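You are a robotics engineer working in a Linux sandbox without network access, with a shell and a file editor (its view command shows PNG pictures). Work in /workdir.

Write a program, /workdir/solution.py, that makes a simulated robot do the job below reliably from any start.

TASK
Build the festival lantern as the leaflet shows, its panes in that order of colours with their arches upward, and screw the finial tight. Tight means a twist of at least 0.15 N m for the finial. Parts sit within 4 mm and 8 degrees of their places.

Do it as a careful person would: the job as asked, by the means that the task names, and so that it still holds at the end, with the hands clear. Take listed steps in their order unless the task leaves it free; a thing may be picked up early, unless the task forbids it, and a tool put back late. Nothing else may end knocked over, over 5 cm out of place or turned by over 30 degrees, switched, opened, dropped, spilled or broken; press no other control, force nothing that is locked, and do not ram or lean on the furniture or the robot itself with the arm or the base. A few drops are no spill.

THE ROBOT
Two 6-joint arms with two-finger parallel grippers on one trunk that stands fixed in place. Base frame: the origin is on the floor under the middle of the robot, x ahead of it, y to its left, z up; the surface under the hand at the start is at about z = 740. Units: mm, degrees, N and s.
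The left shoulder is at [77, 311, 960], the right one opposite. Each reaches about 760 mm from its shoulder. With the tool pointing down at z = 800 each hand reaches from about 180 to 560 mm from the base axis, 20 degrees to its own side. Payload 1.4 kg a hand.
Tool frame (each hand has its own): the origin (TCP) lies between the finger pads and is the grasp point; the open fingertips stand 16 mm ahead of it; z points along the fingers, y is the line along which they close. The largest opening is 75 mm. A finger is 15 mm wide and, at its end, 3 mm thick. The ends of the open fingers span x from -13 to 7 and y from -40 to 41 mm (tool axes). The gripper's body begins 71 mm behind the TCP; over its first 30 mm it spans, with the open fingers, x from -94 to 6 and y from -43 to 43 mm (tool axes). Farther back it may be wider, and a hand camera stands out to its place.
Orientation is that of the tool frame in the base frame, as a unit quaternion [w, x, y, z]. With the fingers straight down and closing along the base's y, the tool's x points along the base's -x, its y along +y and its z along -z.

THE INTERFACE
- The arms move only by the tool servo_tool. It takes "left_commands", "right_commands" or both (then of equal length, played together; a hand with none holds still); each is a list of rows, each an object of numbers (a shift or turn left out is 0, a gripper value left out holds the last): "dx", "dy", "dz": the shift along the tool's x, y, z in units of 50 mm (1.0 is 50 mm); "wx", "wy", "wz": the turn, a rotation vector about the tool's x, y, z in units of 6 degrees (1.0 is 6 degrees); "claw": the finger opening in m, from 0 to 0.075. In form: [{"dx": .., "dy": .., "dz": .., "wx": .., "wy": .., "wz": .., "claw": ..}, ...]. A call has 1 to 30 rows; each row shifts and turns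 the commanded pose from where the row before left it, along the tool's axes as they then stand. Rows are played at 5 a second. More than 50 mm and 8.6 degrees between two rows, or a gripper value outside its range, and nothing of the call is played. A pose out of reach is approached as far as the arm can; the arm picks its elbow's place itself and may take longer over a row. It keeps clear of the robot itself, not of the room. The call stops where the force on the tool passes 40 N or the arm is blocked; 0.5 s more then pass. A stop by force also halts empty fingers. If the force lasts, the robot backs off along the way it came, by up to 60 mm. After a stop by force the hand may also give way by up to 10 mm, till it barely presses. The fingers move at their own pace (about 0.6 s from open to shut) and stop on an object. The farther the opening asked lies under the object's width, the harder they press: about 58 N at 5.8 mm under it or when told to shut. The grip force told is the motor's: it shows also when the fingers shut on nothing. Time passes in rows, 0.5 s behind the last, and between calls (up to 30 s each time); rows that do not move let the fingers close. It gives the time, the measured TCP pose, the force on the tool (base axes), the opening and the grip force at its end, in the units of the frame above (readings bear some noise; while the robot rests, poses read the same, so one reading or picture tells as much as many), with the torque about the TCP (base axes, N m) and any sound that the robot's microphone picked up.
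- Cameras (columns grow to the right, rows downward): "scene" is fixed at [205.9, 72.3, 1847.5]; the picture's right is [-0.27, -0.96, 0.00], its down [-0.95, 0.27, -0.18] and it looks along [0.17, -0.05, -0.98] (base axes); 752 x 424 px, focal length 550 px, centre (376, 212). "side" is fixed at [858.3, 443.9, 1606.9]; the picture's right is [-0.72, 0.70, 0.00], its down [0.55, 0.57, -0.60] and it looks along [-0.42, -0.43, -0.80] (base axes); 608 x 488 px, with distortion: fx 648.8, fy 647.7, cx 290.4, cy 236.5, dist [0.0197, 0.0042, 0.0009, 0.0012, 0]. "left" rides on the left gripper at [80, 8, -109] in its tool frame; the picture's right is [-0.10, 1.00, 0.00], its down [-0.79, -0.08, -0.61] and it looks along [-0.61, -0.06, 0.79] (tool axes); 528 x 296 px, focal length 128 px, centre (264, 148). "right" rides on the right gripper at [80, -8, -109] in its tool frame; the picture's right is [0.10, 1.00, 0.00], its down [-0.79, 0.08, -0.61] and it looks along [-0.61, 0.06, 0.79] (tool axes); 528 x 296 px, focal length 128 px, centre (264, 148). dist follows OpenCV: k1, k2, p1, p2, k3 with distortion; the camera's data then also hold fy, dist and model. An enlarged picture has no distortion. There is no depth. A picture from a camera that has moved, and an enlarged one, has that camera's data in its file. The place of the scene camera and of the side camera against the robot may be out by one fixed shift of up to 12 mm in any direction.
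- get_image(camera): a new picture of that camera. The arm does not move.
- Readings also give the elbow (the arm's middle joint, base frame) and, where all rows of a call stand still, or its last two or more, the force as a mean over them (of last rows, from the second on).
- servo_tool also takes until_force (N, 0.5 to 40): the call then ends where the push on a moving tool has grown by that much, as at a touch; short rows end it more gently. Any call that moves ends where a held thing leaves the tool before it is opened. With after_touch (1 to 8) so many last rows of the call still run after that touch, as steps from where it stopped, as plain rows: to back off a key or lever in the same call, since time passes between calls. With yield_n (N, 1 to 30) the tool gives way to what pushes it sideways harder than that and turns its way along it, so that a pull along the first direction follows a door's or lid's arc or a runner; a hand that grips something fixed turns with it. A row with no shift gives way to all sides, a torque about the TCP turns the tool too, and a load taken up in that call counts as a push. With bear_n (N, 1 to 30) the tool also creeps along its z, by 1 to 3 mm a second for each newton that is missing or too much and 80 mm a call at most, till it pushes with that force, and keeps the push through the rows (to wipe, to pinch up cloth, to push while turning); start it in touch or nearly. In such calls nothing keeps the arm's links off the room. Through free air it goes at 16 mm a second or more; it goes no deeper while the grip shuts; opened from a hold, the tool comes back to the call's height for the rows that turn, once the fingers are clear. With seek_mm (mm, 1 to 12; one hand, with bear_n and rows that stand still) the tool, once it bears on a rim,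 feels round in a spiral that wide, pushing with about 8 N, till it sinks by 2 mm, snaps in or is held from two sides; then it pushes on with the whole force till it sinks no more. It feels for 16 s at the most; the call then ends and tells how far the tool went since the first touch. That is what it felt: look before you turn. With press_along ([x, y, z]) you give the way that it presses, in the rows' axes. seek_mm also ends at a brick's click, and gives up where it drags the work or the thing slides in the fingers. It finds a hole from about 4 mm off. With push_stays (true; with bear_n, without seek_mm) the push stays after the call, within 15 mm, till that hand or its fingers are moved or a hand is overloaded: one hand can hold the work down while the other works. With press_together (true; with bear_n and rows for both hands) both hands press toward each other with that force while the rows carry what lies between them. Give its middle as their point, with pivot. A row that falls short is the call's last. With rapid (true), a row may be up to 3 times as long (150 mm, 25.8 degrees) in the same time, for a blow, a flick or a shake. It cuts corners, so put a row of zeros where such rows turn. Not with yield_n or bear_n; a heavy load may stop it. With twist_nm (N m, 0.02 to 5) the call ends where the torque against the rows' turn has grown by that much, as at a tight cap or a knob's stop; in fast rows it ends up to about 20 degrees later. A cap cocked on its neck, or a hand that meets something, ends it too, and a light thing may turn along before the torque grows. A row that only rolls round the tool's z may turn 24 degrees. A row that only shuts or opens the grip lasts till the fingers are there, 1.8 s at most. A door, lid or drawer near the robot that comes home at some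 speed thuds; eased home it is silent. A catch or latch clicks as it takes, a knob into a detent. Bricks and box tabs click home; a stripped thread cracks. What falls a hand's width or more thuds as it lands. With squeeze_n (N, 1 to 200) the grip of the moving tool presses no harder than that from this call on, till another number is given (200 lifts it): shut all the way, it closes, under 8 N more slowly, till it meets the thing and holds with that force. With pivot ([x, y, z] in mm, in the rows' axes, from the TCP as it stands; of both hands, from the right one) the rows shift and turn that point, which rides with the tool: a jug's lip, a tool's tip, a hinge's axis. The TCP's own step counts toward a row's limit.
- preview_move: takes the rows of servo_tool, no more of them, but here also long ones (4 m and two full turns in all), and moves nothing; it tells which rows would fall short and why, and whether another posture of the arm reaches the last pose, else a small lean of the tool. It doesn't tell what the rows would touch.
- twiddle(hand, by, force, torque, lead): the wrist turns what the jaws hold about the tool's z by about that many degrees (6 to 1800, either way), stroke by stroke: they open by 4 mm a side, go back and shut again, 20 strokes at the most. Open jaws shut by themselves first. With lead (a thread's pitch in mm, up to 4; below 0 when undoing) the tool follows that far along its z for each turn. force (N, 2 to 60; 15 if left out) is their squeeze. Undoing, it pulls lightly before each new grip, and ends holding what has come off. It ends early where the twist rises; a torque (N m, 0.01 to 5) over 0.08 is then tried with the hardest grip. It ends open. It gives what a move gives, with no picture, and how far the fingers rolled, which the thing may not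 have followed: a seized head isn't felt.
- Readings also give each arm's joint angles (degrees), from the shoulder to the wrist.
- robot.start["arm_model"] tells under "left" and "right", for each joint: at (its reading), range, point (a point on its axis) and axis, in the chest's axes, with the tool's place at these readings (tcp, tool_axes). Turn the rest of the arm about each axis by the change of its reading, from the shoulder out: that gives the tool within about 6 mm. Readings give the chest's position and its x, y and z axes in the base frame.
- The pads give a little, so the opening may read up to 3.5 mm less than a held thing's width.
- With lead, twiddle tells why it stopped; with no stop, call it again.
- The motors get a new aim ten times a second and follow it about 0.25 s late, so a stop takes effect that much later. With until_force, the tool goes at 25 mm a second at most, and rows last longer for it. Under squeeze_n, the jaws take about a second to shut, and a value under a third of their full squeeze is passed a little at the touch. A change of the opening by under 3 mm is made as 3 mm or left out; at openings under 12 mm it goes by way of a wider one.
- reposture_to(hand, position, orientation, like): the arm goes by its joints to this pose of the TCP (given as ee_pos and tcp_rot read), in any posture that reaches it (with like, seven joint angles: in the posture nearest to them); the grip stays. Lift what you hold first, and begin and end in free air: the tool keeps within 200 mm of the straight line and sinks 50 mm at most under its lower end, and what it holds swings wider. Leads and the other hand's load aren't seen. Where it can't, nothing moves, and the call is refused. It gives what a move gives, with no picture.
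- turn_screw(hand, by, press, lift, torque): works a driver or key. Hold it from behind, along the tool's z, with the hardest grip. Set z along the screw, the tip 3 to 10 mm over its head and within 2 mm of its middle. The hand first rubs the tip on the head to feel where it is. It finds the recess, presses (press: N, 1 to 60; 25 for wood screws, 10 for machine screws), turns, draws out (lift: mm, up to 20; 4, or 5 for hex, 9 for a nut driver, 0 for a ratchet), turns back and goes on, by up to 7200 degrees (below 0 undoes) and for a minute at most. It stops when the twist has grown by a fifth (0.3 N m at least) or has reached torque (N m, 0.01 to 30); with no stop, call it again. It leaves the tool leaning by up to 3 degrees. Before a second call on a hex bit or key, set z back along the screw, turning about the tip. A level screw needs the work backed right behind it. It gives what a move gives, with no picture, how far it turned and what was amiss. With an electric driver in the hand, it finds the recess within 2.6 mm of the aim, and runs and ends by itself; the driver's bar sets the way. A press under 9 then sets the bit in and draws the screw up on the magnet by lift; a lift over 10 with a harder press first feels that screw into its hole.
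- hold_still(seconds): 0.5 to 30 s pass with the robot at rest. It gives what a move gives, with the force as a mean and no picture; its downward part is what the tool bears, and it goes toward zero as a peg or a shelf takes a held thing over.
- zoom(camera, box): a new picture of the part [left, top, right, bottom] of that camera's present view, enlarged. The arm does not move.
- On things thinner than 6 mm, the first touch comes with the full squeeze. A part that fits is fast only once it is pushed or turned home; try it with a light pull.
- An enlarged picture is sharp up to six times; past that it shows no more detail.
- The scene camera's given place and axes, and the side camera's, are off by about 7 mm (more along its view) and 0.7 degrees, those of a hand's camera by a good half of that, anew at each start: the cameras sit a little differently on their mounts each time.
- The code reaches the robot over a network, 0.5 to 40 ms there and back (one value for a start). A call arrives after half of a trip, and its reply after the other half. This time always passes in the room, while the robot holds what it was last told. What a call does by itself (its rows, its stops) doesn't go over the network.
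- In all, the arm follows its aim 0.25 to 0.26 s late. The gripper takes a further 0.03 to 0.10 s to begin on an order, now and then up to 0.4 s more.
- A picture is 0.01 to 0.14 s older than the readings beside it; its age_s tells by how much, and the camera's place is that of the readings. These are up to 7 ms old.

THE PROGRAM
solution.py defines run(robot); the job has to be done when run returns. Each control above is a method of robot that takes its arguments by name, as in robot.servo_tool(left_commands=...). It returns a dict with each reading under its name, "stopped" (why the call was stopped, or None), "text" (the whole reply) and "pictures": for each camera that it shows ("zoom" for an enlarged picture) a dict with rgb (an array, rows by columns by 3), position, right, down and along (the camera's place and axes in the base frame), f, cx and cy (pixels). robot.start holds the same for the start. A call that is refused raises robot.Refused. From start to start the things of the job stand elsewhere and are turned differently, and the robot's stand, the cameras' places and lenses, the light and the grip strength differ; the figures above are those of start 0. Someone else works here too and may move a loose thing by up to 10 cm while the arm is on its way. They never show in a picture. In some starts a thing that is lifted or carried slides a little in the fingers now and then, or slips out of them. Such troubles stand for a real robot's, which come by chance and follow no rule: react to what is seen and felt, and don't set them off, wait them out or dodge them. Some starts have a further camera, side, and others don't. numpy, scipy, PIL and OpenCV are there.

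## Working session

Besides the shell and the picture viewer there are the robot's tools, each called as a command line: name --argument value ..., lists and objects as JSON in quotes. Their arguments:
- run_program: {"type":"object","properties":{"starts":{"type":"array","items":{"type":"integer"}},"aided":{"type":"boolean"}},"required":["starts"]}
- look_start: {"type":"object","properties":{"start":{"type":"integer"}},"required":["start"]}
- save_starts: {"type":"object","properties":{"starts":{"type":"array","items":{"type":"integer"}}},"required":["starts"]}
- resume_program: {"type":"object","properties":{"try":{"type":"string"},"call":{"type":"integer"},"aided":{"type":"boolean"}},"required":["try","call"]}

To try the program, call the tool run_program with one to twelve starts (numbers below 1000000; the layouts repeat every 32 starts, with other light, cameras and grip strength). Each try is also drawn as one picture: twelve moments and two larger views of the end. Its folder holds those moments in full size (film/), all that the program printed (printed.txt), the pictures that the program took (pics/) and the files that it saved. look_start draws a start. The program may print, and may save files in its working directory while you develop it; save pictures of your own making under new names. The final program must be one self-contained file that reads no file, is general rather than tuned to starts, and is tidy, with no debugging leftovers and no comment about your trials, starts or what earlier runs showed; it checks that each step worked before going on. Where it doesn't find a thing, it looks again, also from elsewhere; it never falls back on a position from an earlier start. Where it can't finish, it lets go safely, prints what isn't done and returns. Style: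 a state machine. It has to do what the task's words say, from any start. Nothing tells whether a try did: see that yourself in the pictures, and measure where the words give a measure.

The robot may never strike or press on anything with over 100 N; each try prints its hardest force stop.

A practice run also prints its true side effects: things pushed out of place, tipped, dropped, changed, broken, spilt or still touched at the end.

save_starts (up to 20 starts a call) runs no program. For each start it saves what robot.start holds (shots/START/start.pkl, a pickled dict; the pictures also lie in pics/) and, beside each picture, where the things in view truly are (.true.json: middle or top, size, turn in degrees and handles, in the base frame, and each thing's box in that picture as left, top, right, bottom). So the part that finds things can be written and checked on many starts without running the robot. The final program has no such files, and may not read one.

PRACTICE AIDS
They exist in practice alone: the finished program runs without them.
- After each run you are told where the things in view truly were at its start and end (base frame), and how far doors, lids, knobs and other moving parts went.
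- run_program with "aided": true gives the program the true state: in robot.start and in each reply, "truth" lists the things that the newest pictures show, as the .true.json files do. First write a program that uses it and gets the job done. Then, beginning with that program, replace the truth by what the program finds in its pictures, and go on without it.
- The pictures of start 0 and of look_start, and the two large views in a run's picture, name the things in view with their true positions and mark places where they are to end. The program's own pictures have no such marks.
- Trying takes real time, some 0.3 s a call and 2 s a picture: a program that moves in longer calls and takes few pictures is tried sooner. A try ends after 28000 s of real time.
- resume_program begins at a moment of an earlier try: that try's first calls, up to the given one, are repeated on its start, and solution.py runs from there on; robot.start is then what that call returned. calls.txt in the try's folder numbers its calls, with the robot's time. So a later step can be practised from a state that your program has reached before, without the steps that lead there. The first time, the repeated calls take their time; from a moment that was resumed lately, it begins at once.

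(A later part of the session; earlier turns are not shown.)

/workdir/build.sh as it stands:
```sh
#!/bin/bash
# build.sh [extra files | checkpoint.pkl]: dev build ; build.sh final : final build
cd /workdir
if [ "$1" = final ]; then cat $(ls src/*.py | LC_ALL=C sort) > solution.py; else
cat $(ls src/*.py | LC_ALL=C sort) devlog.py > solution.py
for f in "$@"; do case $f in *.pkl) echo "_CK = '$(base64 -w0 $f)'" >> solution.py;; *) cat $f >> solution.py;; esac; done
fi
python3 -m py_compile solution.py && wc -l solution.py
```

```bash
cd /workdir && cat src/h_arm.py src/e_kit.py src/a_head.py devlog.py
```

```text
# ---------------------------------------------------------------------------- cameras and arms

class Setback(Exception):
    """A step has not worked out."""


class Eye:
    """One of the robot's cameras."""

    def __init__(self, robot, name):
        picture = robot.start['pictures'][name]
        axes = squared(np.c_[picture['right'], picture['down'], picture['along']])
        self.robot, self.name, self.body = robot, name, Body(name, T=pose(picture['position'], axes))
        self.balances = []
        self.wide = self.view(picture)

    def view(self, picture, wide=True):
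        balance = mat_colour(picture['rgb']) if wide else None
        if balance is not None:
            self.balances.append(balance)
        return View(picture, self.body, np.median(self.balances, 0) if self.balances else USUAL_MAT)

    def look(self):
        self.wide = self.view(self.robot.get_image(camera=self.name)['pictures'][self.name])
        return self.wide

    def zoom(self, point, radius):
        """An enlarged view of what lies within a radius of a point."""
        size = self.wide.size
        far = max(carry(inverse(self.body.world), point)[2], 30.0)
        half = size * np.clip(radius * self.wide.f / far / size[1], 1 / 12, 0.49)
        middle = np.clip(self.wide.project(point) + 0.5, half, size - half)
        reply = self.robot.zoom(camera=self.name, box=[float(each) for each in np.r_[middle - half, middle + half]])
        return self.view(reply['pictures']['zoom'], wide=False)


class Arm:
    """An arm: where its hand truly is, and how to send it somewhere.

    The readings miss some faults: offsets of the joints, their sag under weight, play in the wrist, and the
    true places of the arm's foot and of its fingers. Each look through the hand's camera tells more about them.
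    """

    FAULTS = np.r_[0.4, 0.45, 0.1, 2.2, 1.5, 1.6, 0.05, 0.05, 0.35, 0.9, 0.35, 0.05,
                   16, 12, 16, 0.4, 1.0, 0.7, 0.5, 0.5, 0.5, 0.2, 0.2, 0.2]
    DRIFT = np.r_[0.05, 0.03, 0.03, 0.08, 0.08, 0.08, np.zeros(6), 0.25, 0.25, 0.25, np.zeros(9)]
    PLAY = 11   # the fault that is the first joint's play
    FRICTION = np.r_[0.03, 0.12, 0.06, 0.10, 0.10, 0.10]     # how far each motor trails its aim
    ROW = ('dx', 'dy', 'dz', 'wx', 'wy', 'wz')

    def __init__(self, robot, side):
        start = robot.start
        self.robot, self.side, self.outward = robot, side, 1 if side == 'left' else -1
        chest = pose(start['chest position'], squared(np.transpose(start['chest axes'])))
        self.linkage = Linkage(start['arm_model'][side], chest)
        self.tool, self.load, self.ready = Body('hand', T=self.reading_in(start)), None, False
        self.eye = Eye(robot, side)
        self.eye.body.attach(self.tool)
        self.eye.body.solids = CAMERA_SOLIDS
        self.board, self.faults, self.spread = np.eye(4), np.zeros(len(self.FAULTS)), np.diag(self.FAULTS ** 2)
        self.faults[self.PLAY] = 0.12
        self.sense, self.sag = np.zeros(6), np.zeros(6)     # which way each joint last went; how far it rests off its aim
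        self.note(start)
        self.aim = self.read

    # where the hand is

    def reading_in(self, reply):
        return pose(reply[self.side + '_ee_pos'], Rotation.from_quat(np.roll(reply[self.side + '_tcp_rot'], -1)).as_matrix())

    def note(self, reply):
        self.read, self.stopped = self.reading_in(reply), reply.get('stopped')
        if f'{self.side} hand out of reach' in reply.get('text', ''):
            self.stopped = self.stopped or 'out of reach'
        self.gap = reply[self.side + '_finger_gap']
        self.force, self.torque = np.array(reply[self.side + '_ft_force']), np.array(reply[self.side + '_torque'])
        self.tool.solids = hand_solids(round(self.gap))
        self.locate()

    def locate(self):
        root = pose(self.linkage.root)
        self.foot = inverse(self.board) @ root @ from_step(self.faults[12:18]) @ inverse(root)
        self.fingers = from_step(self.faults[18:])
        self.joints = self.linkage.solve(self.read, clip=True)
        self.joints = self.joints + self.give(self.joints) @ self.faults[:12]
        self.tool.T = self.pose_at(self.joints)

    def give(self, joints):
        """How far the joints stand from their readings for one unit of each of their faults."""
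        T, points, axes = self.linkage.chain(joints)
        middles = np.r_[(points[1:3] + points[2:4]) / 2, points[4:5], carry(T, [[-44, 0, -100]])]
        borne = np.array([1.0, 1.0, 0.6, 0.9]) * (np.arange(6)[:, None] <= [1, 2, 3, 5])
        load = (np.cross(UP, borne @ middles - borne.sum(1)[:, None] * points) * axes).sum(1) / 100
        return np.c_[np.eye(6), np.diag(load)[:, 1:5], np.diag(np.tanh(10 * load))[:, 3], -np.diag(self.sense)[:, 0]]

    def pose_at(self, joints):
        return self.foot @ self.linkage.chain(joints)[0] @ self.fingers

    def joints_for(self, T):
        return self.linkage.solve(inverse(self.foot) @ T @ inverse(self.fingers))

    def margin(self, joints):
        return self.linkage.margin(joints - self.faults[:6])

    def bones(self, joints):
        """The tool's pose at these joint angles, and points along the middle of the forearm and the wrist."""
        T, points, _ = self.linkage.chain(joints)
        T = self.foot @ T @ self.fingers
        elbow, wrist, hinge = carry(self.foot, points[2:5])
        crossing = carry(T, self.linkage.crossing)
        return T, np.r_[np.linspace(elbow, wrist, 8)[3:], np.linspace(wrist, crossing, 3)[1:],
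                        np.linspace(crossing, crossing + 75 * unit(hinge - crossing), 3)[1:]]

    def distance(self, way, other):
        """How near to the other arm this one comes along a way, from middle to middle."""
        def points(arm, joints):
            T, links = arm.bones(joints)
            return np.r_[links, carry(T, [(0, 0, 0), (-70, 0, -80), (-20, 0, -80), (-45, 0, -160), (80, 0, -120)])]

        theirs = points(other, other.joints)
        return min(np.linalg.norm(points(self, joints)[:, None] - theirs, axis=2).min() for joints in way)

    def reading_for(self, joints):
        """What the joints read when they stand at these angles."""
        nearly = joints - self.give(joints) @ self.faults[:12]
        return joints - self.give(nearly) @ self.faults[:12]

    def effects(self):
        """How the hand's pose, in its own frame, depends on the faults."""
        T, points, axes = self.linkage.chain(self.joints)
        points, axes = np.r_[points, [self.linkage.root] * 3], np.r_[axes, np.eye(3)]
        turns = np.c_[np.radians(np.cross(axes, T[:3, 3] - points)) @ T[:3, :3], axes @ T[:3, :3]].T
        return np.c_[turns[:, :6] @ self.give(self.joints), np.r_[T[:3, :3].T, np.zeros((3, 3))], turns[:, 6:], np.eye(6)]

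    def doubt(self, wobble=1.0):
        """The covariance of the hand's pose before a look."""
        self.spread = self.spread + np.diag((wobble * self.DRIFT) ** 2)
        return self.effects() @ self.spread @ self.effects().T

    def forget(self):
        self.spread = np.diag(self.FAULTS ** 2)

    def learn(self, seen, doubt):
        """Takes in the pose of the hand that a look has shown, and its covariance."""
        effects = self.effects()
        before = effects @ self.spread @ effects.T
        gain = self.spread @ effects.T @ np.linalg.inv(before)
        for _ in range(2):
            self.locate()
            self.faults = self.faults + gain @ to_step(inverse(self.tool.T) @ seen)
        self.spread = self.spread - gain @ (before - doubt) @ gain.T
        self.locate()

    # moving it

    def play(self, readings, claw=None, **options):
        """Aims the tool at one pose after another, a row each. Tells whether all rows were played."""
        steps = [to_step(inverse(a) @ b) / [50, 50, 50, 6, 6, 6] for a, b in zip([self.aim] + readings, readings)]
        rows = [dict(zip(self.ROW, map(float, step))) for step in steps]
        if claw is not None:
            rows[0]['claw'] = float(np.clip(claw, 0, 75)) / 1000
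        for first in range(0, len(rows), 30):
            self.note(self.robot.servo_tool(**{self.side + '_commands': rows[first:first + 30]}, **options))
            self.aim = self.read if self.stopped else readings[min(first + 30, len(rows)) - 1]
            if self.stopped:
                return False
        return True

    def aims_for(self, way):
        """The aims that take the joints along a way, with a lead for their friction and play."""
        aims = []
        for before, joints in zip([self.joints] + way, way):
            self.sense = np.clip(self.sense + (joints - before) / 0.08, -1, 1)
            aims.append(self.linkage.chain(self.reading_for(joints) + self.sense * self.FRICTION + self.sag)[0])
        return aims

    def follow(self, way, claw=None, free=True):
        """Moves by these joint angles; free tells that nothing is touched on the way."""
        aims = self.aims_for(way)
        if not self.play(aims + aims[-1:], claw):
            raise Setback(f'the {self.side} arm was stopped: {self.stopped}')
        if free:
            trail = self.linkage.solve(self.aim, True) - self.linkage.solve(self.read, True)
            self.sag = np.clip(0.4 * self.sag + 0.6 * (trail - self.sense * self.FRICTION), -1, 1)

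    def line(self, start, end, pace):
        """Joint angles along the straight line between two poses."""
        far, angle = apart(start, end)
        count = math.ceil(max(far, 4.5 * angle, 0.01) / pace)
        way = self.joints_for(np.array([between(start, end, (k + 1) / count) for k in range(count)]))
        if self.margin(way).min() < 0:
            raise Setback(f'the {self.side} arm cannot reach there')
        return list(way)

    def glide(self, T, pace=8.0, free=True):
        self.follow(self.line(self.tool.T, T, pace), free=free)

    def grips(self, width):
        return max(0.8, width - 4.5) < self.gap < width + 2.5

    def open(self, gap):
        self.play([self.aim] * 3, gap)

    def shut(self, squeeze):
        self.play([self.aim] * 6, 0, squeeze_n=squeeze)

# ---------------------------------------------------------------------------- the kit and the hands

TABLE_Z, TABLE_EDGE = -9.0, -230.0
MAT_LOW, MAT_HIGH = np.array([-200.0, -410.0]), np.array([120.0, 410.0])
FLOOR_Z, RIM_Z = 16.0, 28.0     # the top of the lantern's base, and of its sockets and rails
SOCKET_RADIUS = 66.0
SLOT_RADIUS = SOCKET_RADIUS * math.cos(math.pi / 6)
PILLAR_STANDS = [pose((x, y, 0)) for x in (-100, -25, 50) for y in (145, 200)]
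PANE_STANDS = [pose((x, y, 0)) for x in (-100, -25, 50) for y in (272, 352)]
PANE_COLOURS = ('green', 'blue', 'pink')    # as on the leaflet: from the back round to the left, twice


def rail(T, profile, material, faces=()):
    """A bar along y beside a pane's foot, with this profile of (x, z)."""
    return Hull(carry(T, [(x, y, z) for x, z in profile for y in (-22.6, 22.6)]), material, faces)


def fixtures():
    """The table, the board, the lantern's base and the stands."""
    tops = [(UP, 'wood')] + [(polar(1, angle, 0.85), 'wood') for angle in range(0, 360, 60)]
    base = [Hull(hexagon(76.2, 0) + hexagon(76.2, 14.1) + hexagon(74.6, FLOOR_Z), 'wood side', tops),
            Lathe([(26.4, FLOOR_Z, 'brass side'), (26.4, 20.4, 'brass'), (23.8, 20.4, 'brass side'), (23.8, FLOOR_Z, '')])]
    for angle in range(0, 360, 60):
        base.append(Lathe([(8.5, FLOOR_Z, 'brass side'), (8.5, RIM_Z, 'brass'), (5.8, RIM_Z, 'brass'),
                           (4.8, RIM_Z - 1, 'brass side'), (4.8, FLOOR_Z, '')], polar(SOCKET_RADIUS, angle + 30)))
        for side in (0, 180):
            T = spun(angle + side, polar(SLOT_RADIUS, angle))
            profile = [(2.25, FLOOR_Z), (5.65, FLOOR_Z), (5.65, RIM_Z), (3.65, RIM_Z), (2.25, RIM_Z - 1.4)]
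            base.append(rail(T, profile, 'brass side', [(UP, 'brass'), (T[:3, :3] @ [-1, 0, 1], 'brass')]))
    stands = [Lathe([(9.45, 0, 'stand'), (9.45, 11.8, 'stand'), (5, 11.8, 'stand'), (5, 0, '')], T[:3, 3])
              for T in PILLAR_STANDS]
    stands += [rail(T @ spun(side), [(2.4, 0), (5.3, 0), (5.3, 11), (2.4, 11)], 'stand')
               for T in PANE_STANDS for side in (0, 180)]
    return [Body('table', [Hull(box((TABLE_EDGE, -750, -40), (600, 480, TABLE_Z)), 'table')]),
            Body('board', [Hull(box((*MAT_LOW, TABLE_Z), (*MAT_HIGH, 0)), 'board', [(UP, 'mat')])]),
            Body('base', base), Body('stands', stands)]


def pane_solids(colour):
    arch = [(18, 15.5), (18, 60), (15, 69), (0, 79.5)]
    window = [(x, side * y, z) for x in (-2.05, 2.05) for side in (-1, 1) for y, z in arch]
    return [Hull(box((-2, -23.5, 0), (2, 23.5, 86)), colour, [((1, 0, 0), 'frame'), ((-1, 0, 0), 'frame')]),
            Hull(window, colour)]


SOLIDS = {
    'holder': [Lathe([(0, 0, 'gilt'), (23, 0, 'gilt'), (23, 16, 'brass'), (19.7, 16, 'gilt'), (19.7, 8, 'brass'),
                      (0, 8, '')])],
    'candle': [Lathe([(0, 0, 'wax'), (19, 0, 'wax'), (19, 29.8, 'wax'), (18.1, 30.7, 'wax'), (1.5, 30.7, 'flame'),
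                      (4.5, 38.5, 'flame'), (3.6, 45, 'flame'), (0, 52, '')])],
    'pillar': [Lathe([(0, 0, 'gilt'), (3.4, 0, 'gilt'), (4.5, 2.5, 'gilt'), (4.5, 12, 'wood side'), (7.2, 12, 'wood side'),
                      (7.2, 14.5, 'frame'), (7.2, 19, 'wood side'), (7.2, 83, 'frame'), (7.2, 87.5, 'wood side'),
                      (7.2, 90, 'wood side'), (3.9, 90, 'gilt'), (3.9, 100, 'gilt'), (0.8, 106, 'gilt'), (0, 106, '')])],
    'ring': [Hull(hexagon(71, 0) + hexagon(71, 12), 'wood side', [(UP, 'wood'), (-UP, 'wood')],
                  [(0, 0, 45.8)] + [(*polar(SOCKET_RADIUS, 30 + 60 * k)[:2], 4.5) for k in range(6)])],
    'dome': [Lathe([(0, 0, 'gilt'), (44, 0, 'gilt'), (44, 7.2, 'gilt'), (52, 7.2, 'gilt'), (52, 10, 'gilt'), (47.6, 10, 'red')]
                   + [(47.6 * math.cos(a), 16 + 36.8 * math.sin(a), 'red') for a in np.linspace(0.02, 1.25, 8)]
                   + [(11.2, 51.9, 'gilt'), (11.2, 54.6, 'gilt'), (8.8, 54.6, 'gilt'), (8.8, 68, 'gilt'),
                      (2.9, 68, 'gilt'), (2.9, 88, 'gilt'), (1.5, 90, 'gilt'), (0, 90, '')])],
    'bead': [Lathe([(3.5, 1.2, 'bead'), (4.8, 0, 'bead'), (9.1, 0, 'bead'), (12.6, 3, 'bead'), (12.6, 11.3, 'bead'),
                    (9.1, 14.3, 'bead'), (4.8, 14.3, 'bead'), (3.5, 13.1, 'finger'), (3.5, 1.2, '')])],
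    'finial': [Lathe([(0, 12, 'bore'), (3.3, 12, 'bore'), (3.3, 0, 'gilt'), (12.75, 0, 'gilt'), (12.75, 13.2, 'gilt'),
                      (6, 18.9, 'gilt'), (0.9, 32.8, 'gilt'), (0, 32.8, '')])],
    **{colour: pane_solids(colour) for colour in PANE_COLOURS},
}

PADS = pose((0.8, 0, 12))   # where the fingers take things, in the tool's frame
FINGER = ((16, -5, 6.7, 2.7), (-11.8, -26.1, 7.4, 7.1), (-44.5, -62, 7, 21.2), (-60, -94, 7, 27))  # z, x, x, thickness


@functools.cache
def hand_solids(gap):
    """The fingers at this opening, the gripper's body and the wrist, in the tool's frame."""
    solids = [Hull(box((-94, -45, -101), (7, 45, -60)), 'finger'), Hull(box((-80, -36, -200), (-10, 36, -101)), 'finger')]
    for side in (1, -1):
        rings = [[(x, side * (gap / 2 + y), z) for x in (low, high) for y in (0, thick)] for z, low, high, thick in FINGER]
        solids += [Hull(a + b, 'finger') for a, b in zip(rings, rings[1:])]
    return solids


CAMERA_SOLIDS = [Hull(box((-12, -12, -27), (12, 12, -3)), 'finger'),     # its case and its stalk, in its own frame
                 Hull(np.r_[box((-6, -10, -21), (6, -10, -9)), box((-6, -85, 20), (6, -85, 32))], 'finger')]
"""Builds the festival lantern: holder, candle, pillars, panes, roof ring, dome, bead, finial.

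Every part has a small solid model. The models are matched to the edges in the pictures, which
tells where the hands, the board and the parts truly are. A planner picks hand, grip and way for
each part, and a state machine fetches, fits and checks the parts in the leaflet's order.

Lengths are in mm and angles in degrees, unless a name says otherwise. Poses are 4 x 4 matrices.
The world frame is the board's: its origin is on the mat under the middle of the lantern.
"""
import dataclasses
import enum
import functools
import itertools
import math

import cv2
import numpy as np
from scipy.spatial import ConvexHull
from scipy.spatial.transform import Rotation



# ---- development logging
import time as _time, pickle as _pickle, traceback as _tb, os as _os
import builtins as _bi; _print = _bi.print
np.set_printoptions(precision=2, suppress=True, linewidth=220)
_LOG = open('log.txt', 'w'); _N = [0, 0.0, 0]; _TRUTH = [None]; _JOB = [None]; _OBS = []
def log(*a):
    print(f'[{_N[0]:4d} {_N[1]:6.1f}]', *a, file=_LOG, flush=True)
class _Robot:
    def __init__(s, r): s.r = r; s.start = r.start; s.Refused = r.Refused
    def __getattr__(s, n):
        def f(**k):
            r = getattr(s.r, n)(**k); _N[0] += 1; _N[1] = r.get('time_s', _N[1])
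            if r.get('truth'): _TRUTH[0] = r['truth']
            if r.get('stopped'): log('   STOPPED', r['stopped'])
            t = r.get('text', '')
            for l in t.split('\n'):
                if any(w in l.lower() for w in ('sound', 'click', 'thud', 'crack', 'heard', 'micro')): log('   TEXT', l[:200])
            if n == 'servo_tool' and set(k) - {'left_commands', 'right_commands', 'squeeze_n'} or n in ('twiddle',): log('   REPLY', [l[:200] for l in t.split('\n') if not l.startswith(('left_', 'right_', 'chest', 'time_s'))])
            return r
        return f
def _overlay(view, scene, match):
    im = view.rgb[:, :, ::-1].copy()
    for e in match.edges:
        if e.view is view:
            for p, w, m in zip(view.project(carry(e.body.world, e.local)), e.weight, e.misses()):
                q = np.round(p).astype(int)
                if 0 <= q[0] < im.shape[1] and 0 <= q[1] < im.shape[0]: im[q[1], q[0]] = (0, 255, 0) if w > .3 and abs(m) < 1.5 else (0, 0, 255)
    return im
def _pdesc(p):
    T = p.world; s = f'{p.name} {T[:3, 3]} ax{np.degrees(T[:2, 2])}'
    if p.parent: s += f' inhand {to_step(p.T @ _JOB[0].take.grip.T)}' if False else ''
    t = _TRUTH[0]
    if t and _JOB[0].O is not None:
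        t = t['things'] if isinstance(t, dict) else t
        c = carry(T, (p.skin.min(0) + p.skin.max(0)) / 2); k = 'pane' if p.name in PANE_COLOURS else p.name
        t = [x for x in t if k in x['name'].split()[-1]]
        if t:
            x = min(t, key=lambda x: norm(x['centre'] - _JOB[0].O - c)); s += f' | est-true {c - (x["centre"] - _JOB[0].O)} tilt {x["tilt"]}'
    return s
_observe = Job.observe
def _obs(self, arm, focus, radius, parts=None, *a, **k):
    T0 = arm.tool.T.copy(); P0 = {p: p.T.copy() for p in parts or {}}; t = _time.process_time()
    views, m = _observe(self, arm, focus, radius, parts, *a, **k); _N[2] += 1
    log(f' obs{_N[2]} {arm.side[0]} tcp {arm.tool.T[:3, 3]} d {to_step(inverse(T0) @ arm.tool.T)} sup {m.support()[0]:.0f}/{m.support()[1]:.2f} {_time.process_time() - t:.1f}s')
    for p in P0: log(f'      {_pdesc(p)} moved {to_step(inverse(P0[p]) @ p.T)} sup {m.support(p)[0]:.0f}/{m.support(p)[1]:.2f}')
    cv2.imwrite(f'o{_N[2]:03d}.jpg', np.hstack([_overlay(v, None, m) for v in views]), [1, 90, cv2.IMWRITE_JPEG_SAMPLING_FACTOR, cv2.IMWRITE_JPEG_SAMPLING_FACTOR_444])
    _OBS.append(dict(n=_N[2], call=_N[0], side=arm.side, tool=arm.tool.T, read=arm.read, gap=arm.gap, mount=arm.eye.body.T, bal=views[0].balance, free=[self.room.parts.index(p) for p in P0 if p in self.room.parts],
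                     parts=[(p.name, p.world, p.steady, p.parent is not None) for p in self.room.parts], cams=[(v.f, v.centre) for v in views], truth=_TRUTH[0]))
    return views, m
Job.observe = _obs
_play = Arm.play
def _pl(self, readings, claw=None, **o):
    r = _play(self, readings, claw, **o); e = self.foot[:3, :3] @ (self.read[:3, 3] - readings[-1][:3, 3])
    log(f'   play {self.side[0]} n{len(readings)} claw {claw} {o or ""} tcp {self.tool.T[:3, 3]} err {e} {apart(self.read, readings[-1])[1]:.2f} F {self.force} M {self.torque} gap {self.gap}')
    return r
Arm.play = _pl
def _sdesc(s):
    if s is None: return 'None'
    T = s.tool; q = s.arm.joints_for(T); return f'{s.arm.side[0]} at {s.seat[:3, 3].round()} tilt{angle_between(T[:3, 2], -UP):.0f} w{s.grip.width} c{s.cost:.1f} q{q.round()}'
import io as _io, zlib as _zlib, base64 as _b64
View.__getstate__ = lambda s: {k: v for k, v in s.__dict__.items() if k not in ('rgb', 'smooth')}
Part.__getstate__ = lambda s: {k: v for k, v in s.__dict__.items() if k not in ('skin', 'solids')}
def _pset(s, d): Part.__init__(s, d['name']); s.__dict__.update(d)
Part.__setstate__ = _pset
class _P(_pickle.Pickler):
    def persistent_id(s, o):
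        if isinstance(o, _Robot): return 'ROBOT'
        if isinstance(o, type) and globals().get(o.__name__) is o: return o.__name__
def _save(job, f, name):
    b = _io.BytesIO(); _P(b).dump((job, name, _N[:])); open(f, 'wb').write(_zlib.compress(b.getvalue()))
def _load(data, robot):
    u = type('U', (_pickle.Unpickler,), dict(persistent_load=lambda s, p: robot if p == 'ROBOT' else globals()[p]))(_io.BytesIO(_zlib.decompress(data)))
    return u.load()
def _wrap(name):
    f = getattr(Job, name)
    def g(self, *a):
        log('STATE', name, self.step.name if self.step else '', *a)
        if name in ('choose', 'screw', 'recover', 'fit', 'fetch', 'inspect') and self.steps: _save(self, f'ck{_N[0]:04d}_{name}.pkl', name)
        try: r = f(self, *a)
        except Setback as e: log('SETBACK', name, e); raise
        if name == 'survey': log(self.arms[0].board[:3, 3], [(p.name, p.T[:3, 3].round().tolist()) for p in self.room.parts[6:]])
        if name == 'plan' and r is State.FETCH: log('   take', _sdesc(self.take), '| put', _sdesc(self.put))
        return r
    setattr(Job, name, g)
for _n in [s.name.lower() for s in State] + ['recover']:
    if hasattr(Job, _n): _wrap(_n)
def run(robot):
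    if '_CK' in globals() and robot.start.get('time_s', 0) > 1:
        job, name, n = _load(_b64.b64decode(_CK), _Robot(robot)); _JOB[0] = job; _N[:] = n; first = State[name.upper()]
        new = Job.__new__(Job)
        for a in job.arms:
            a.eye.body.solids = CAMERA_SOLIDS
            st = a.stopped; a.note(robot.start) if a.side + '_ee_pos' in robot.start else None
    else:
        job = _JOB[0] = Job(_Robot(robot)); job.O = None; t = robot.start.get('truth'); first = State.SURVEY
        if t:
            t = t['things'] if isinstance(t, dict) else t
            p = np.array([x['centre'] for x in t if 'pillar' in x['name']]); job.O = np.array([p[:, 0].min() + 100, p[:, 1].max() - 200, 749])
    try: experiment(job) if 'experiment' in globals() else job.run(first)
    except Exception: log(_tb.format_exc()); print(_tb.format_exc()[-300:])
    log('END cpu', _time.process_time()); _pickle.dump(_OBS, open('obs.pkl', 'wb'))
def print(*a, **k):
    if 'file' in k: return _print(*a, **k)
    log('PRINT', *a)
    if not str(a[0]).startswith('Setback'): _print(*a)
```

```bash
cd /workdir && cat src/g_find.py src/d_vision.py
```

```text
# ---------------------------------------------------------------------------- finding things

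UPRIGHT, UPSIDE_DOWN, LYING = np.eye(3), turn([180, 0, 0]), turn([0, 90, 0])
RESTS = {   # the ways each part can lie, with the headings that differ
    'holder': [(UPRIGHT, 1), (UPSIDE_DOWN, 1), (LYING, 12)], 'candle': [(UPRIGHT, 1), (LYING, 24)],
    'pillar': [(UPRIGHT, 1), (LYING, 48)], 'ring': [(UPRIGHT @ turn([0, 0, 10 * k]), 1) for k in range(6)],
    'dome': [(UPRIGHT, 1), (turn([0, 140, 0]), 24)], 'bead': [(UPRIGHT, 1), (LYING, 12)],
    'finial': [(UPRIGHT, 1), (LYING, 24)], **{colour: [(UPRIGHT, 24), (LYING, 36)] for colour in PANE_COLOURS},
}


class Part(Body):
    """A loose part. Its origin is in the middle of its underside."""

    def __init__(self, name, T=None, steady=False):
        super().__init__(name, SOLIDS[name], T)
        self.steady = steady    # in a stand or in the lantern, so that it can serve as a landmark
        self.perched = False    # caught on something over the ground
        self.middle = self.solids[0].middle
        self.skin = np.concatenate([solid.skin(3.0) for solid in self.solids])
        self.radius = np.linalg.norm(self.skin - self.middle, axis=1).max()
        self.half_width = self.skin[:, 1].max()
        self.blur = 0.35 / self.half_width

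    @property
    def centre(self):
        return carry(self.world, self.middle)

    def doubt(self, shift, tilt, spin=None, about=None):
        """A covariance of its pose, for shifts along the world's axes and turns about its middle or another point."""
        frame = pose(self.middle if about is None else about, self.world[:3, :3].T)
        return scatter(frame, np.r_[np.broadcast_to(shift, 3), tilt, tilt, tilt if spin is None else spin])

    def doubt_in_hand(self, slide):
        """A covariance of its pose between two finger pads, where it can slide up or down and pivot."""
        play = 0.2 * slide
        return self.doubt((0, 0, slide), 0) + scatter(inverse(self.T) @ PADS, [play, 0.2, play, 0.3, 1.6 * slide, 0.3])

    def height_over_ground(self, T):
        points = carry(T, self.skin)
        return float((points[:, 2] - ground(points)).min())

    def slide_from(self, T):
        """How far its ends lie from where they would at another pose."""
        ends = [np.zeros(3), 2 * self.middle]
        return float(np.linalg.norm(carry(self.T, ends) - carry(T, ends), axis=1).max())

    def level(self):
        """Sets it exactly upright if it stands on even ground, and tells whether it does."""
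        axis = self.T[:3, 2]
        even = abs(axis[2]) > 0.998 and np.ptp(ground(carry(self.T, self.skin[np.abs(self.skin[:, 2] - self.middle[2] * (1 - axis[2])) < 3]))) == 0
        if even:
            rotation = swing_onto(axis, np.sign(axis[2]) * UP) @ self.T[:3, :3]
            self.T = pose(self.centre - rotation @ self.middle, rotation)
        return even

    def land(self, eye):
        """Shifts it along the line of sight till it rests on the ground, for pictures tell little of distance."""
        sight = unit(self.centre - eye)
        self.T = shifted(self.T, sight * np.clip(self.height_over_ground(self.T) / max(-sight[2], 0.5), -8, 8))

    def resting(self, place, rotation):
        """Its pose on the ground with its middle over this place, leaning on the mat's edge where it would."""
        beyond = np.r_[MAT_LOW - place[:2], place[:2] - MAT_HIGH]
        axis = [(0, -1, 0), (1, 0, 0), (0, 1, 0), (-1, 0, 0)][beyond.argmax()]
        poses = []
        for lean in (0, 5, 9, 14, 19, 25) if -3 < beyond.max() < self.radius else (0,):
            leaning = turn(np.multiply(axis, lean)) @ rotation
            T = pose(np.r_[place[:2], 0] - leaning @ self.middle, leaning)
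            poses.append(shifted(T, -self.height_over_ground(T) * UP))
        return min(poses, key=lambda T: carry(T, self.middle)[2])


def ground(points):
    """The height of the table, the mat or the lantern's base under each point."""
    flat = np.asarray(points)[..., :2]
    on_base = (np.abs(flat @ np.array([polar(1, angle)[:2] for angle in (0, 60, 120)]).T) < 76).all(-1)
    return np.where(on_base, FLOOR_Z, np.where(((flat > MAT_LOW) & (flat < MAT_HIGH)).all(-1), 0.0, TABLE_Z))


def find_board(view, height):
    """The board's pose in the frame of the view's camera, from the outline of its blue mat at about this height."""
    cell = 6.0
    x, y = np.mgrid[0:1000:cell, -900:900:cell]
    pixels = view.project(np.stack([x, y, np.full_like(x, height)], -1))
    blue = np.tanh(likelihood(view.colour(pixels), MATERIAL['mat']) - 1.0) * view.inside(pixels)
    best = (-np.inf, None)
    for yaw in range(-30, 31, 2):
        around = np.mgrid[-50:51, -90:91].transpose(1, 2, 0) * cell @ turn([0, 0, yaw])[:2, :2]
        beyond = np.maximum(MAT_LOW - around, around - MAT_HIGH).max(-1)
        shape = np.where(beyond < 0, 1.0, -1.0) * (np.abs(beyond) < 40)
        score = cv2.filter2D(blue.astype(np.float32), -1, shape.astype(np.float32), borderType=cv2.BORDER_CONSTANT)
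        i = np.unravel_index(score.argmax(), score.shape)
        best = max(best, (score[i], spun(yaw, (x[i], y[i], height))), key=lambda pair: pair[0])
    return best[1]


def window(view, part, wider, cells):
    """A square grid of pixels round a part, and the size in mm of one of its cells at the part's distance."""
    far = max(carry(inverse(view.camera.world), part.centre)[2], 1.1 * part.radius)
    middle = view.project(part.centre)
    half = wider * part.radius * view.f / far * math.hypot(1, norm(middle - view.centre) / view.f)
    steps = np.linspace(-half, half, cells)
    return middle + np.stack(np.meshgrid(steps, steps), -1), 2 * half / (cells - 1) * far / view.f


def evidence(view, part, others):
    """How much of a part's area in a view (in mm²) looks like it rather than like what lies behind; and that area."""
    pixels, cell = window(view, part, 1.15, 64)
    pixels = pixels[view.inside(pixels)]
    depth, material, _ = view.cast([part], pixels)
    pixels, material, depth = (each[np.isfinite(depth)] for each in (pixels, material, depth))
    behind_depth, behind, _ = view.cast(others, pixels)
    shows = (depth < behind_depth) & (material != behind)
    if not shows.any():
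        return 0.0, 0.0
    votes = vote(view.colour(pixels[shows][None])[0], material[shows], behind[shows])
    return float(votes.sum()) * cell ** 2, int(shows.sum()) * cell ** 2


def likely_places(view, part, others, low, high, count):
    """Places between two corners where a view has the part's colours and the other models do not explain them."""
    cell = 3.0
    x, y = np.mgrid[low[0]:high[0]:cell, low[1]:high[1]:cell]
    points = np.stack([x, y, ground(np.stack([x, y], -1)) + 8.0], -1)
    pixels = view.project(points)
    shows = view.inside(pixels)
    if not shows.any():
        return []
    behind, colour = view.cast(others, pixels[shows])[1], view.colour(pixels)[shows]
    materials = {int(material) for solid in part.solids for material in solid.material} - {MATERIAL['finger'], MATERIAL['bore']}
    gain = np.zeros(x.shape, np.float32)
    gain[shows] = np.max([vote(colour, material, behind) for material in materials], 0) * (behind != MATERIAL['other'])
    spot, around = (cv2.GaussianBlur(np.maximum(gain, 0), (0, 0), size * part.radius / cell) for size in (0.45, 1.3))
    gain = spot - around
    places = []
    while len(places) < count and gain.max() > 0.03:
        i = np.unravel_index(gain.argmax(), gain.shape)
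        places.append((float(gain[i]), view, points[i]))
        gain[np.hypot(x - x[i], y - y[i]) < 1.3 * part.radius] = 0
    return places


def likely_poses(view, part, others, place):
    """For each way that a part can lie, the pose near a place that suits a view best; for two headings if they differ."""
    part.T = part.resting(place, UPRIGHT)
    part.T = shifted(part.T, view.on_level(view.project(place), part.centre[2]) - part.centre)
    place = part.centre
    pixels, _ = window(view, part, 2.0, 72)
    colour, (behind_depth, behind, _) = view.colour(pixels), view.cast(others, pixels.reshape(-1, 2))
    shows = view.inside(pixels) & (behind_depth.reshape(72, 72) > norm(place - view.camera.world[:3, 3]) - 2 * part.radius)
    votes = {int(material): (vote(colour, material, behind.reshape(72, 72)) * shows).astype(np.float32)
             for solid in part.solids for material in solid.material}
    found = []
    for rest, headings in RESTS[part.name]:
        tried = []
        for k in range(headings):
            rotation = turn([0, 0, 360 * k / headings]) @ rest
            part.T = part.resting(place, rotation)
            depth, material, _ = view.cast([part], pixels[14:-14, 14:-14].reshape(-1, 2))
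            material = np.where(np.isfinite(depth), material, -1).reshape(44, 44)
            score = sum(cv2.matchTemplate(votes[m], (material == m).astype(np.float32), cv2.TM_CCORR) for m in votes)
            row, column = np.unravel_index(score.argmax(), score.shape)
            moved = view.on_level(view.project(part.centre) + pixels[row, column] - pixels[14, 14], part.centre[2])
            tried.append((float(score.max()), part.resting(moved, rotation)))
        best = max(range(headings), key=lambda k: tried[k][0])
        found += [(tried[k][0], view, tried[k][1]) for k in {best, (best + headings // 2) % headings}]
    return found


def settle(views, part, others, coarse):
    """Matches a resting part to the views. Gives how well they bear it out, as an area and as two shares."""
    for searches, shift, tilt in (([14, 9, 6], (6, 6, 2), 8), ([6, 4], (3, 3, 1.5), 8))[not coarse:]:
        match = Match(views, others + [part], {part: part.doubt(shift, tilt, 12)}, searches, [part], 3.0)
        part.land(views[0].camera.world[:3, 3])
    good, area = np.sum([evidence(view, part, others) for view in views], 0)
    return good, good / max(area, 1.0), match.support(within=2.0)[1]


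def find_part(views, part, others, low, high):
    """Searches the views for a part that rests between two corners. Sets its pose and tells whether it was found."""
    before = part.T
    places = [place for view in views for place in likely_places(view, part, others, low, high, 4)]
    poses = [each for _, view, place in sorted(places, key=lambda each: -each[0])[:7]
             for each in likely_poses(view, part, others, place)]
    best = (0.0, None)
    for _, view, T in sorted(poses, key=lambda each: -each[0])[:10]:
        part.T = T
        good, share, edges = settle([view], part, others, True)
        if share > 0.35 and edges > 0.4 and good > 0.25 * part.radius ** 2:
            usual = 0.7 if part.name == 'holder' and part.T[2, 2] < 0.8 else 1.0
            best = max(best, (good * edges * usual, part.T), key=lambda pair: pair[0])
    part.T = before if best[1] is None else best[1]
    return best[1] is not None


def find_among(views, part, others, poses, doubt):
    """Matches a part to the views from each of some poses, and keeps the best. Tells whether that one is borne out."""
    best = (0.0, poses[0])
    for T in poses:
        part.T = T
        match = Match(views, others + [part], {part: doubt()}, [18, 11, 7, 4], [part])
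        good, area = np.sum([evidence(view, part, others) for view in views], 0)
        count, edges = match.support(within=2.0)
        if good > 0.35 * area and edges > 0.45 and count > 10:
            best = max(best, (good / area * edges * (1.15 if T is poses[0] else 1), part.T), key=lambda pair: pair[0])
    part.T = best[1]
    return best[0] > 0

# ---------------------------------------------------------------------------- matching models to pictures

class View:
    """A picture, and the body that stands for its camera (x right, y down, z along the view)."""

    def __init__(self, picture, camera, balance):
        self.rgb, self.camera, self.balance = picture['rgb'], camera, balance
        self.f, self.centre = float(picture['f']), np.array([picture['cx'], picture['cy']], float) - 0.5
        self.size = np.array(self.rgb.shape[1::-1])
        self.smooth = cv2.GaussianBlur(self.rgb.astype(np.float32), (0, 0), 0.6)

    def project(self, points):
        local = carry(inverse(self.camera.world), points)
        return self.centre + self.f * local[..., :2] / np.maximum(local[..., 2:], 1e-3)

    def rays(self, pixels):
        flat = (np.asarray(pixels, float) - self.centre) / self.f
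        return unit(np.concatenate([flat, np.ones_like(flat[..., :1])], -1)) @ self.camera.world[:3, :3].T

    def on_level(self, pixels, z):
        """The points at height z that show at these pixels."""
        eye, rays = self.camera.world[:3, 3], self.rays(pixels)
        return eye + rays * ((z - eye[2]) / np.minimum(rays[..., 2:], -1e-6))

    def inside(self, pixels, border=0.0):
        return ((pixels >= border) & (pixels <= self.size - 1 - border)).all(-1)

    def sample(self, pixels):
        pixels = pixels.astype(np.float32)
        return cv2.remap(self.smooth, pixels[..., 0], pixels[..., 1], cv2.INTER_LINEAR, borderMode=cv2.BORDER_REPLICATE)

    def colour(self, pixels):
        return colour_of(self.sample(pixels)) - self.balance

    def cast(self, bodies, pixels):
        """Distance, material and body number of what the models show at these pixels."""
        eye, rays = self.camera.world[:3, 3], self.rays(pixels)
        depth, material, owner = np.full(len(rays), np.inf), np.zeros(len(rays), int), np.full(len(rays), -1)
        for number, body in enumerate(bodies):
            T = body.world
            local_eye, local_rays = (eye - T[:3, 3]) @ T[:3, :3], rays @ T[:3, :3]
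            for solid in body.solids:
                to_middle = solid.middle - local_eye
                beyond = to_middle @ to_middle - solid.reach ** 2
                i = np.flatnonzero(local_rays @ to_middle > (math.sqrt(beyond) if beyond > 0 else -np.inf))
                if len(i):
                    t, face = solid.hit(local_eye, local_rays[i])
                    nearer = t < depth[i]
                    i = i[nearer]
                    depth[i], material[i], owner[i] = t[nearer], face[nearer], number
        return depth, material, owner

    def outline(self, body, spacing):
        """Points along all edges of a body, about spacing pixels apart, and their directions, in its own frame."""
        eye = carry(inverse(body.world), self.camera.world[:3, 3])
        lines = np.concatenate([solid.lines(eye) for solid in body.solids])
        a, along = lines[:, 0] - eye, unit(lines[:, 1] - lines[:, 0])
        start = (a * along).sum(1)
        far = np.linalg.norm(a - start[:, None] * along, axis=1) + 1e-6
        first = np.arctan2(start, far)
        sweep = np.arctan2(start + np.linalg.norm(lines[:, 1] - lines[:, 0], axis=1), far) - first
        i, share = spread(np.round(sweep * self.f / spacing).astype(int))
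        points = [lines[i, 0] + along[i] * (far[i] * np.tan(first[i] + share * sweep[i]) - start[i])[:, None]]
        directions = [along[i]]
        circles = np.concatenate([solid.circles for solid in body.solids])
        size = circles[:, 3] * self.f / np.linalg.norm(circles[:, :3] - eye, axis=1)
        i, share = spread(np.minimum(np.round(2 * math.pi * size / spacing), 200).astype(int))
        cosine, sine = np.cos(2 * math.pi * share), np.sin(2 * math.pi * share)
        points.append(circles[i, :3] + circles[i, 3:] * np.c_[cosine, sine, 0 * sine])
        directions.append(np.c_[-sine, cosine, 0 * sine])
        return np.concatenate(points), np.concatenate(directions)


class Edges:
    """The places where a body's model shows a change of material in a view, and where the picture shows it."""

    REACH = 8

    def __init__(self, view, body, scene, search, spacing):
        self.view, self.body = view, body
        local, directions = view.outline(body, spacing)
        T, eye = body.world, view.camera.world[:3, 3]
        points = carry(T, local)
        pixels = view.project(points)
        i = np.flatnonzero(view.inside(pixels, 3))
        along = unit(view.project(points[i] + 0.01 * directions[i] @ T[:3, :3].T) - pixels[i])
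        normal = along[:, ::-1] * [1, -1]
        depth, sides, _ = view.cast(scene, np.r_[pixels[i] - 0.004 * normal, pixels[i] + 0.004 * normal])
        depth, sides = depth.reshape(2, -1), sides.reshape(2, -1)
        keep = (np.abs(depth.min(0) - np.linalg.norm(points[i] - eye, axis=1)) < 1.2) & DISTINCT[sides[0], sides[1]]
        i, normal, sides = i[keep], normal[keep], sides[:, keep]
        step = max(0.75, search / self.REACH)
        clear = view.cast(scene, np.r_[pixels[i] - 2.6 * step * normal, pixels[i] + 2.6 * step * normal])[1]
        keep = ~DISTINCT[clear.reshape(2, -1), sides].any(0)
        self.index, self.normal, self.sides = i[keep], normal[keep], sides[:, keep]
        self.local, self.found, self.weight = local[self.index], pixels[self.index], np.zeros(len(self.index))
        self.swelling = body.blur * ((self.found - view.project(carry(T, body.solids[0].middle))) * self.normal).sum(1)
        if len(self.index):
            self.search(step, search)

    def search(self, step, search):
        """Finds the step from the one material to the other across each edge, then its steepest place."""
        half = 3
        offsets = np.arange(-self.REACH - half, self.REACH + half + 1) * step
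        colour = self.view.colour(self.found[:, None] + offsets[:, None] * self.normal[:, None])
        votes = vote(colour, self.sides[1][:, None], self.sides[0][:, None])
        count = len(offsets) - 2 * half
        score = sum(votes[:, half + k:half + k + count] - votes[:, half - k:half - k + count] for k in (1, 2, 3)) / 6
        offsets = offsets[half:-half]
        best = (score - 0.25 * (offsets / search) ** 2).argmax(1)
        self.weight = np.clip((score[np.arange(len(best)), best] - 0.25) / 0.4, 0, 1)
        fine = offsets[best, None] + np.linspace(-3, 3, 13) * step
        rgb = self.view.sample(self.found[:, None] + fine[..., None] * self.normal[:, None])
        change = unit(rgb[:, -3:].mean(1) - rgb[:, :3].mean(1))
        slope = np.maximum(np.einsum('nkc,nc->nk', np.diff(rgb, axis=1), change), 0) ** 2 + 1e-9
        offset = (slope * (fine[:, 1:] + fine[:, :-1]) / 2).sum(1) / slope.sum(1)
        self.found = self.found + offset[:, None] * self.normal

    def misses(self):
        """How far, in pixels, the picture's edges lie from the model's."""
        return ((self.found - self.view.project(carry(self.body.world, self.local))) * self.normal).sum(1)

    def jacobian(self, free):
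        """How the model's edges move for steps of the free bodies, each in its own frame."""
        C, points = self.view.camera.world, carry(self.body.world, self.local)
        seen = carry(inverse(C), points)
        pull = np.c_[self.normal, -(self.normal * seen[:, :2]).sum(1) / seen[:, 2]] * self.view.f / seen[:, 2:]
        pull = pull @ C[:3, :3].T
        columns = []
        for body in free:
            sign, T = self.body.rides_on(body) - self.view.camera.rides_on(body), body.world
            lever = np.cross(points - T[:3, 3], pull) * math.pi / 180
            columns.append(sign * np.c_[pull @ T[:3, :3], lever @ T[:3, :3]])
        return np.concatenate(columns, 1)


class Match:
    """Moves some bodies till the models' edges lie on the pictures' edges.

    free maps each body that may move to how far it may be off: six deviations in its own frame, or a covariance.
    """

    EDGE_NOISE = 1.0

    def __init__(self, views, scene, free, searches, use=None, spacing=5.0):
        self.free = list(free)
        self.start = [body.T.copy() for body in self.free]
        self.prior = np.zeros((6 * len(free), 6 * len(free)))
        for k, doubt in enumerate(free.values()):
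            doubt = np.asarray(doubt, float)
            self.prior[6 * k:6 * k + 6, 6 * k:6 * k + 6] = np.linalg.inv(np.diag(doubt ** 2) if doubt.ndim == 1 else doubt)
        self.covariance = np.linalg.inv(self.prior)
        for search in searches:
            self.edges = [Edges(view, body, scene, search, spacing) for view in views for body in use or scene
                          if body.solids and any(body.rides_on(f) != view.camera.rides_on(f) for f in free)]
            self.edges = [edges for edges in self.edges if len(edges.index)]
            for tolerance in (0.5, 0.3, 0.2, 0.2):
                self.improve(max(0.7, tolerance * search), max(1.0, search / 4))

    def improve(self, tolerance, coarseness):
        drift = np.concatenate([to_step(inverse(start) @ body.T) for start, body in zip(self.start, self.free)])
        normal, pull = self.prior.copy(), -self.prior @ drift
        for edges in self.edges:
            misses, jacobian = edges.misses(), edges.jacobian(self.free)
            weight = edges.weight / (1 + (misses / tolerance) ** 2) ** 2 / (self.EDGE_NOISE * coarseness) ** 2
            terms = np.c_[jacobian, misses]
            sums, size = terms.T @ (terms * weight[:, None]), (weight * edges.swelling) @ terms
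            sums -= np.outer(size, size) / (1 + weight @ edges.swelling ** 2)   # a wrong size tells nothing
            normal += sums[:-1, :-1]
            pull += sums[:-1, -1]
        self.covariance = np.linalg.inv(normal)
        for body, step in zip(self.free, (self.covariance @ pull).reshape(-1, 6)):
            body.T = body.T @ from_step(step)

    def doubt(self, body):
        k = 6 * self.free.index(body)
        return self.covariance[k:k + 6, k:k + 6]

    def support(self, body=None, within=1.5):
        """How many edge points (of a body, or of all) the pictures bear out, and what share of them that is."""
        chosen = [edges for edges in self.edges if body is None or edges.body is body]
        good = sum(float((edges.weight * (np.abs(edges.misses()) < within)).sum()) for edges in chosen)
        return good, good / max(1, sum(len(edges.index) for edges in chosen))


    def shows(self, body):
        count, share = self.support(body)
        return count > 8 and share > 0.42
```

```bash
cd /workdir && ./build.sh runs/019_start1/ck0423_choose.pkl && cat st.py && cat src/f_linkage.py && grep -n "^def \|^class \|    def " src/b_geom.py src/c_solids.py src/b2_colours.py && ls runs/019_start*/ck*choose* | tail -40 | tr '\n' ' '
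```

```text
2008 solution.py
# st.py RUN [start]: one line per step with setbacks
import sys,re,glob
for d in sorted(glob.glob(f'/workdir/runs/{sys.argv[1]}_*'+(sys.argv[2] if len(sys.argv)>2 else '')),key=lambda d:(len(d),d)):
    try: L=open(d+'/log.txt').read().split('\n')
    except Exception: continue
    out=[]; 
    for i,l in enumerate(L):
        c=l[1:5].strip()
        if 'STATE choose' in l: 
            m=l.split('choose')[1].strip(); out.append(m[:3]) if m else None
        elif 'SETBACK' in l: out.append(f'<{c} '+l.split('SETBACK ')[1].replace('the ','')[:70]+'>')
        elif 'STATE give_up' in l: out.append('GIVEUP')
        elif 'Traceback' in l: out.append('CRASH '+' / '.join(x.strip() for x in L[i:] if x and not x.startswith('['))[-260:])
        elif 'TEXT' in l: out.append(f'({c} '+l.split('TEXT ')[1][:20]+')')
        elif 'STATE screw' in l: out.append('SCREW')
    print(d.split('/')[-1],L[-2][:13],' '.join(out)[:int(sys.argv[3]) if len(sys.argv)>3 else 1100])

# ---------------------------------------------------------------------------- an arm's joints

class Linkage:
    """The six moving joints of an arm, in the robot's base frame: turn, shoulder, elbow, and three at the wrist."""

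    MOVING = [0, 1, 3, 4, 5, 6]

    def __init__(self, model, chest):
        self.rest = np.array(model['at'])[self.MOVING]
        self.limits = np.array(model['range'])[self.MOVING]
        self.points = carry(chest, np.array(model['point'])[self.MOVING])
        self.axes = unit(np.array(model['axis'])[self.MOVING] @ chest[:3, :3].T)
        self.tool = chest @ pose(model['tcp'], squared(np.array(model['tool_axes']).T))
        foot, shoulder, elbow, wrist, hinge, roll = self.points
        self.sense = np.sign(self.axes[0, 2])
        self.root = np.array([foot[0], foot[1], shoulder[2]])
        self.offset = norm(shoulder - self.root)
        self.upper, self.fore = norm(elbow - shoulder), norm(wrist - elbow)
        self.kink = angle_between(wrist - elbow, UP) - self.rest[1] - self.rest[2]
        crossing = hinge + self.axes[4] * ((roll - hinge) @ self.axes[4])
        self.neck, self.crossing = norm(crossing - wrist), carry(inverse(self.tool), crossing)

    def chain(self, joints):
        """The tool's pose, and a point and the direction of each joint's axis."""
        T, points, axes = np.eye(4), [], []
        for point, axis, angle in zip(self.points, self.axes, joints - self.rest):
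            points.append(carry(T, point))
            axes.append(T[:3, :3] @ axis)
            rotation = turn(axis * angle)
            T = T @ pose(point - rotation @ point, rotation)
        return T @ self.tool, np.array(points), np.array(axes)

    def solve(self, T, clip=False):
        """The joint angles for a tool pose, or for a stack of them; out of reach they are NaN, or clipped."""
        x, z = T[..., :3, 0], T[..., :3, 2]
        wrist = T[..., :3, 3] + T[..., :3, :3] @ self.crossing - self.root
        azimuth = np.arctan2(wrist[..., 1], wrist[..., 0])
        cosine, sine = np.cos(azimuth), np.sin(azimuth)
        pitch = (np.arctan2(z[..., 0] * cosine + z[..., 1] * sine, z[..., 2]) + math.pi / 4) % (2 * math.pi) - math.pi / 4
        lean = np.arcsin(np.clip(z[..., 1] * cosine - z[..., 0] * sine, -1, 1))
        plain = np.stack([np.cos(pitch) * cosine, np.cos(pitch) * sine, -np.sin(pitch)], -1)
        roll = np.arctan2((x * np.cross(z, plain)).sum(-1), (x * plain).sum(-1))
        out = np.hypot(wrist[..., 0], wrist[..., 1]) - self.offset - self.neck * np.sin(pitch)
        up = wrist[..., 2] - self.neck * np.cos(pitch)
        stretch = (out ** 2 + up ** 2 - self.upper ** 2 - self.fore ** 2) / (2 * self.upper * self.fore)
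        bend = np.where(clip | (np.abs(stretch) <= 1), np.arccos(np.clip(stretch, -1, 1)), np.nan)
        shoulder = np.arctan2(out, up) - np.arctan2(self.fore * np.sin(bend), self.upper + self.fore * np.cos(bend))
        elbow = bend - math.radians(self.kink)
        return np.degrees(np.stack([self.sense * azimuth, shoulder, elbow, pitch - shoulder - elbow,
                                    math.pi / 2 - self.sense * lean, self.sense * roll], -1))

    def margin(self, joints):
        """How far the joints are from their limits, and the elbow from straight."""
        room = np.minimum(joints - self.limits[:, 0], self.limits[:, 1] - joints).min(-1)
        return np.nan_to_num(np.minimum(room, (joints[..., 2] + self.kink - 14) / 1.5), nan=-99)
src/b_geom.py:7:def unit(v):
src/b_geom.py:12:def norm(v):
src/b_geom.py:16:def turn(vector):
src/b_geom.py:21:def turn_vector(matrix):
src/b_geom.py:25:def squared(matrix):
src/b_geom.py:31:def pose(place=(0, 0, 0), rotation=None):
src/b_geom.py:39:def spun(degrees, place=(0, 0, 0)):
src/b_geom.py:43:def inverse(T):
src/b_geom.py:47:def carry(T, points):
src/b_geom.py:51:def shifted(T, by):
src/b_geom.py:55:def from_step(step):
src/b_geom.py:59:def to_step(T):
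src/b_geom.py:63:def scatter(T, deviations):
src/b_geom.py:70:def between(A, B, share):
src/b_geom.py:75:def apart(A, B):
src/b_geom.py:81:def angle_between(a, b):
src/b_geom.py:85:def swing_onto(a, b):
src/b_geom.py:93:def heading(v):
src/b_geom.py:97:def polar(radius, degrees, z=0.0):
src/b_geom.py:101:def wrap(degrees, period=360.0):
src/c_solids.py:4:def spread(counts, first=0.5):
src/c_solids.py:10:def rings(circles, spacing):
src/c_solids.py:16:class Lathe:
src/c_solids.py:19:    def __init__(self, profile, at=(0, 0, 0)):
src/c_solids.py:33:    def lines(self, eye):
src/c_solids.py:45:    def skin(self, spacing):
src/c_solids.py:51:    def hit(self, eye, rays):
src/c_solids.py:70:class Hull:
src/c_solids.py:73:    def __init__(self, points, material, faces=(), holes=()):
src/c_solids.py:93:    def lines(self, eye):
src/c_solids.py:96:    def skin(self, spacing):
src/c_solids.py:98:        def along(starts, ends, step):
src/c_solids.py:109:    def hit(self, eye, rays):
src/c_solids.py:126:def box(low, high):
src/c_solids.py:130:def hexagon(apothem, z):
src/c_solids.py:134:class Body:
src/c_solids.py:139:    def __init__(self, name, solids=(), T=None, parent=None):
src/c_solids.py:144:    def world(self):
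src/c_solids.py:147:    def rides_on(self, other):
src/c_solids.py:150:    def attach(self, parent):
src/b2_colours.py:58:def colour_of(rgb):
src/b2_colours.py:64:def mat_colour(rgb):
src/b2_colours.py:74:def likelihood(colour, material):
src/b2_colours.py:80:def vote(colour, material, other):
src/b2_colours.py:85:def distinct_pairs():
runs/019_start1/ck0007_choose.pkl runs/019_start1/ck0057_choose.pkl runs/019_start1/ck0108_choose.pkl runs/019_start1/ck0148_choose.pkl runs/019_start1/ck0207_choose.pkl runs/019_start1/ck0261_choose.pkl runs/019_start1/ck0325_choose.pkl runs/019_start1/ck0379_choose.pkl runs/019_start1/ck0423_choose.pkl runs/019_start6/ck0007_choose.pkl runs/019_start6/ck0063_choose.pkl runs/019_start6/ck0172_choose.pkl runs/019_start6/ck0215_choose.pkl runs/019_start6/ck0269_choose.pkl runs/019_start6/ck0322_choose.pkl runs/019_start6/ck0364_choose.pkl runs/019_start6/ck0405_choose.pkl runs/019_start6/ck0566_choose.pkl runs/019_start9/ck0007_choose.pkl 
```

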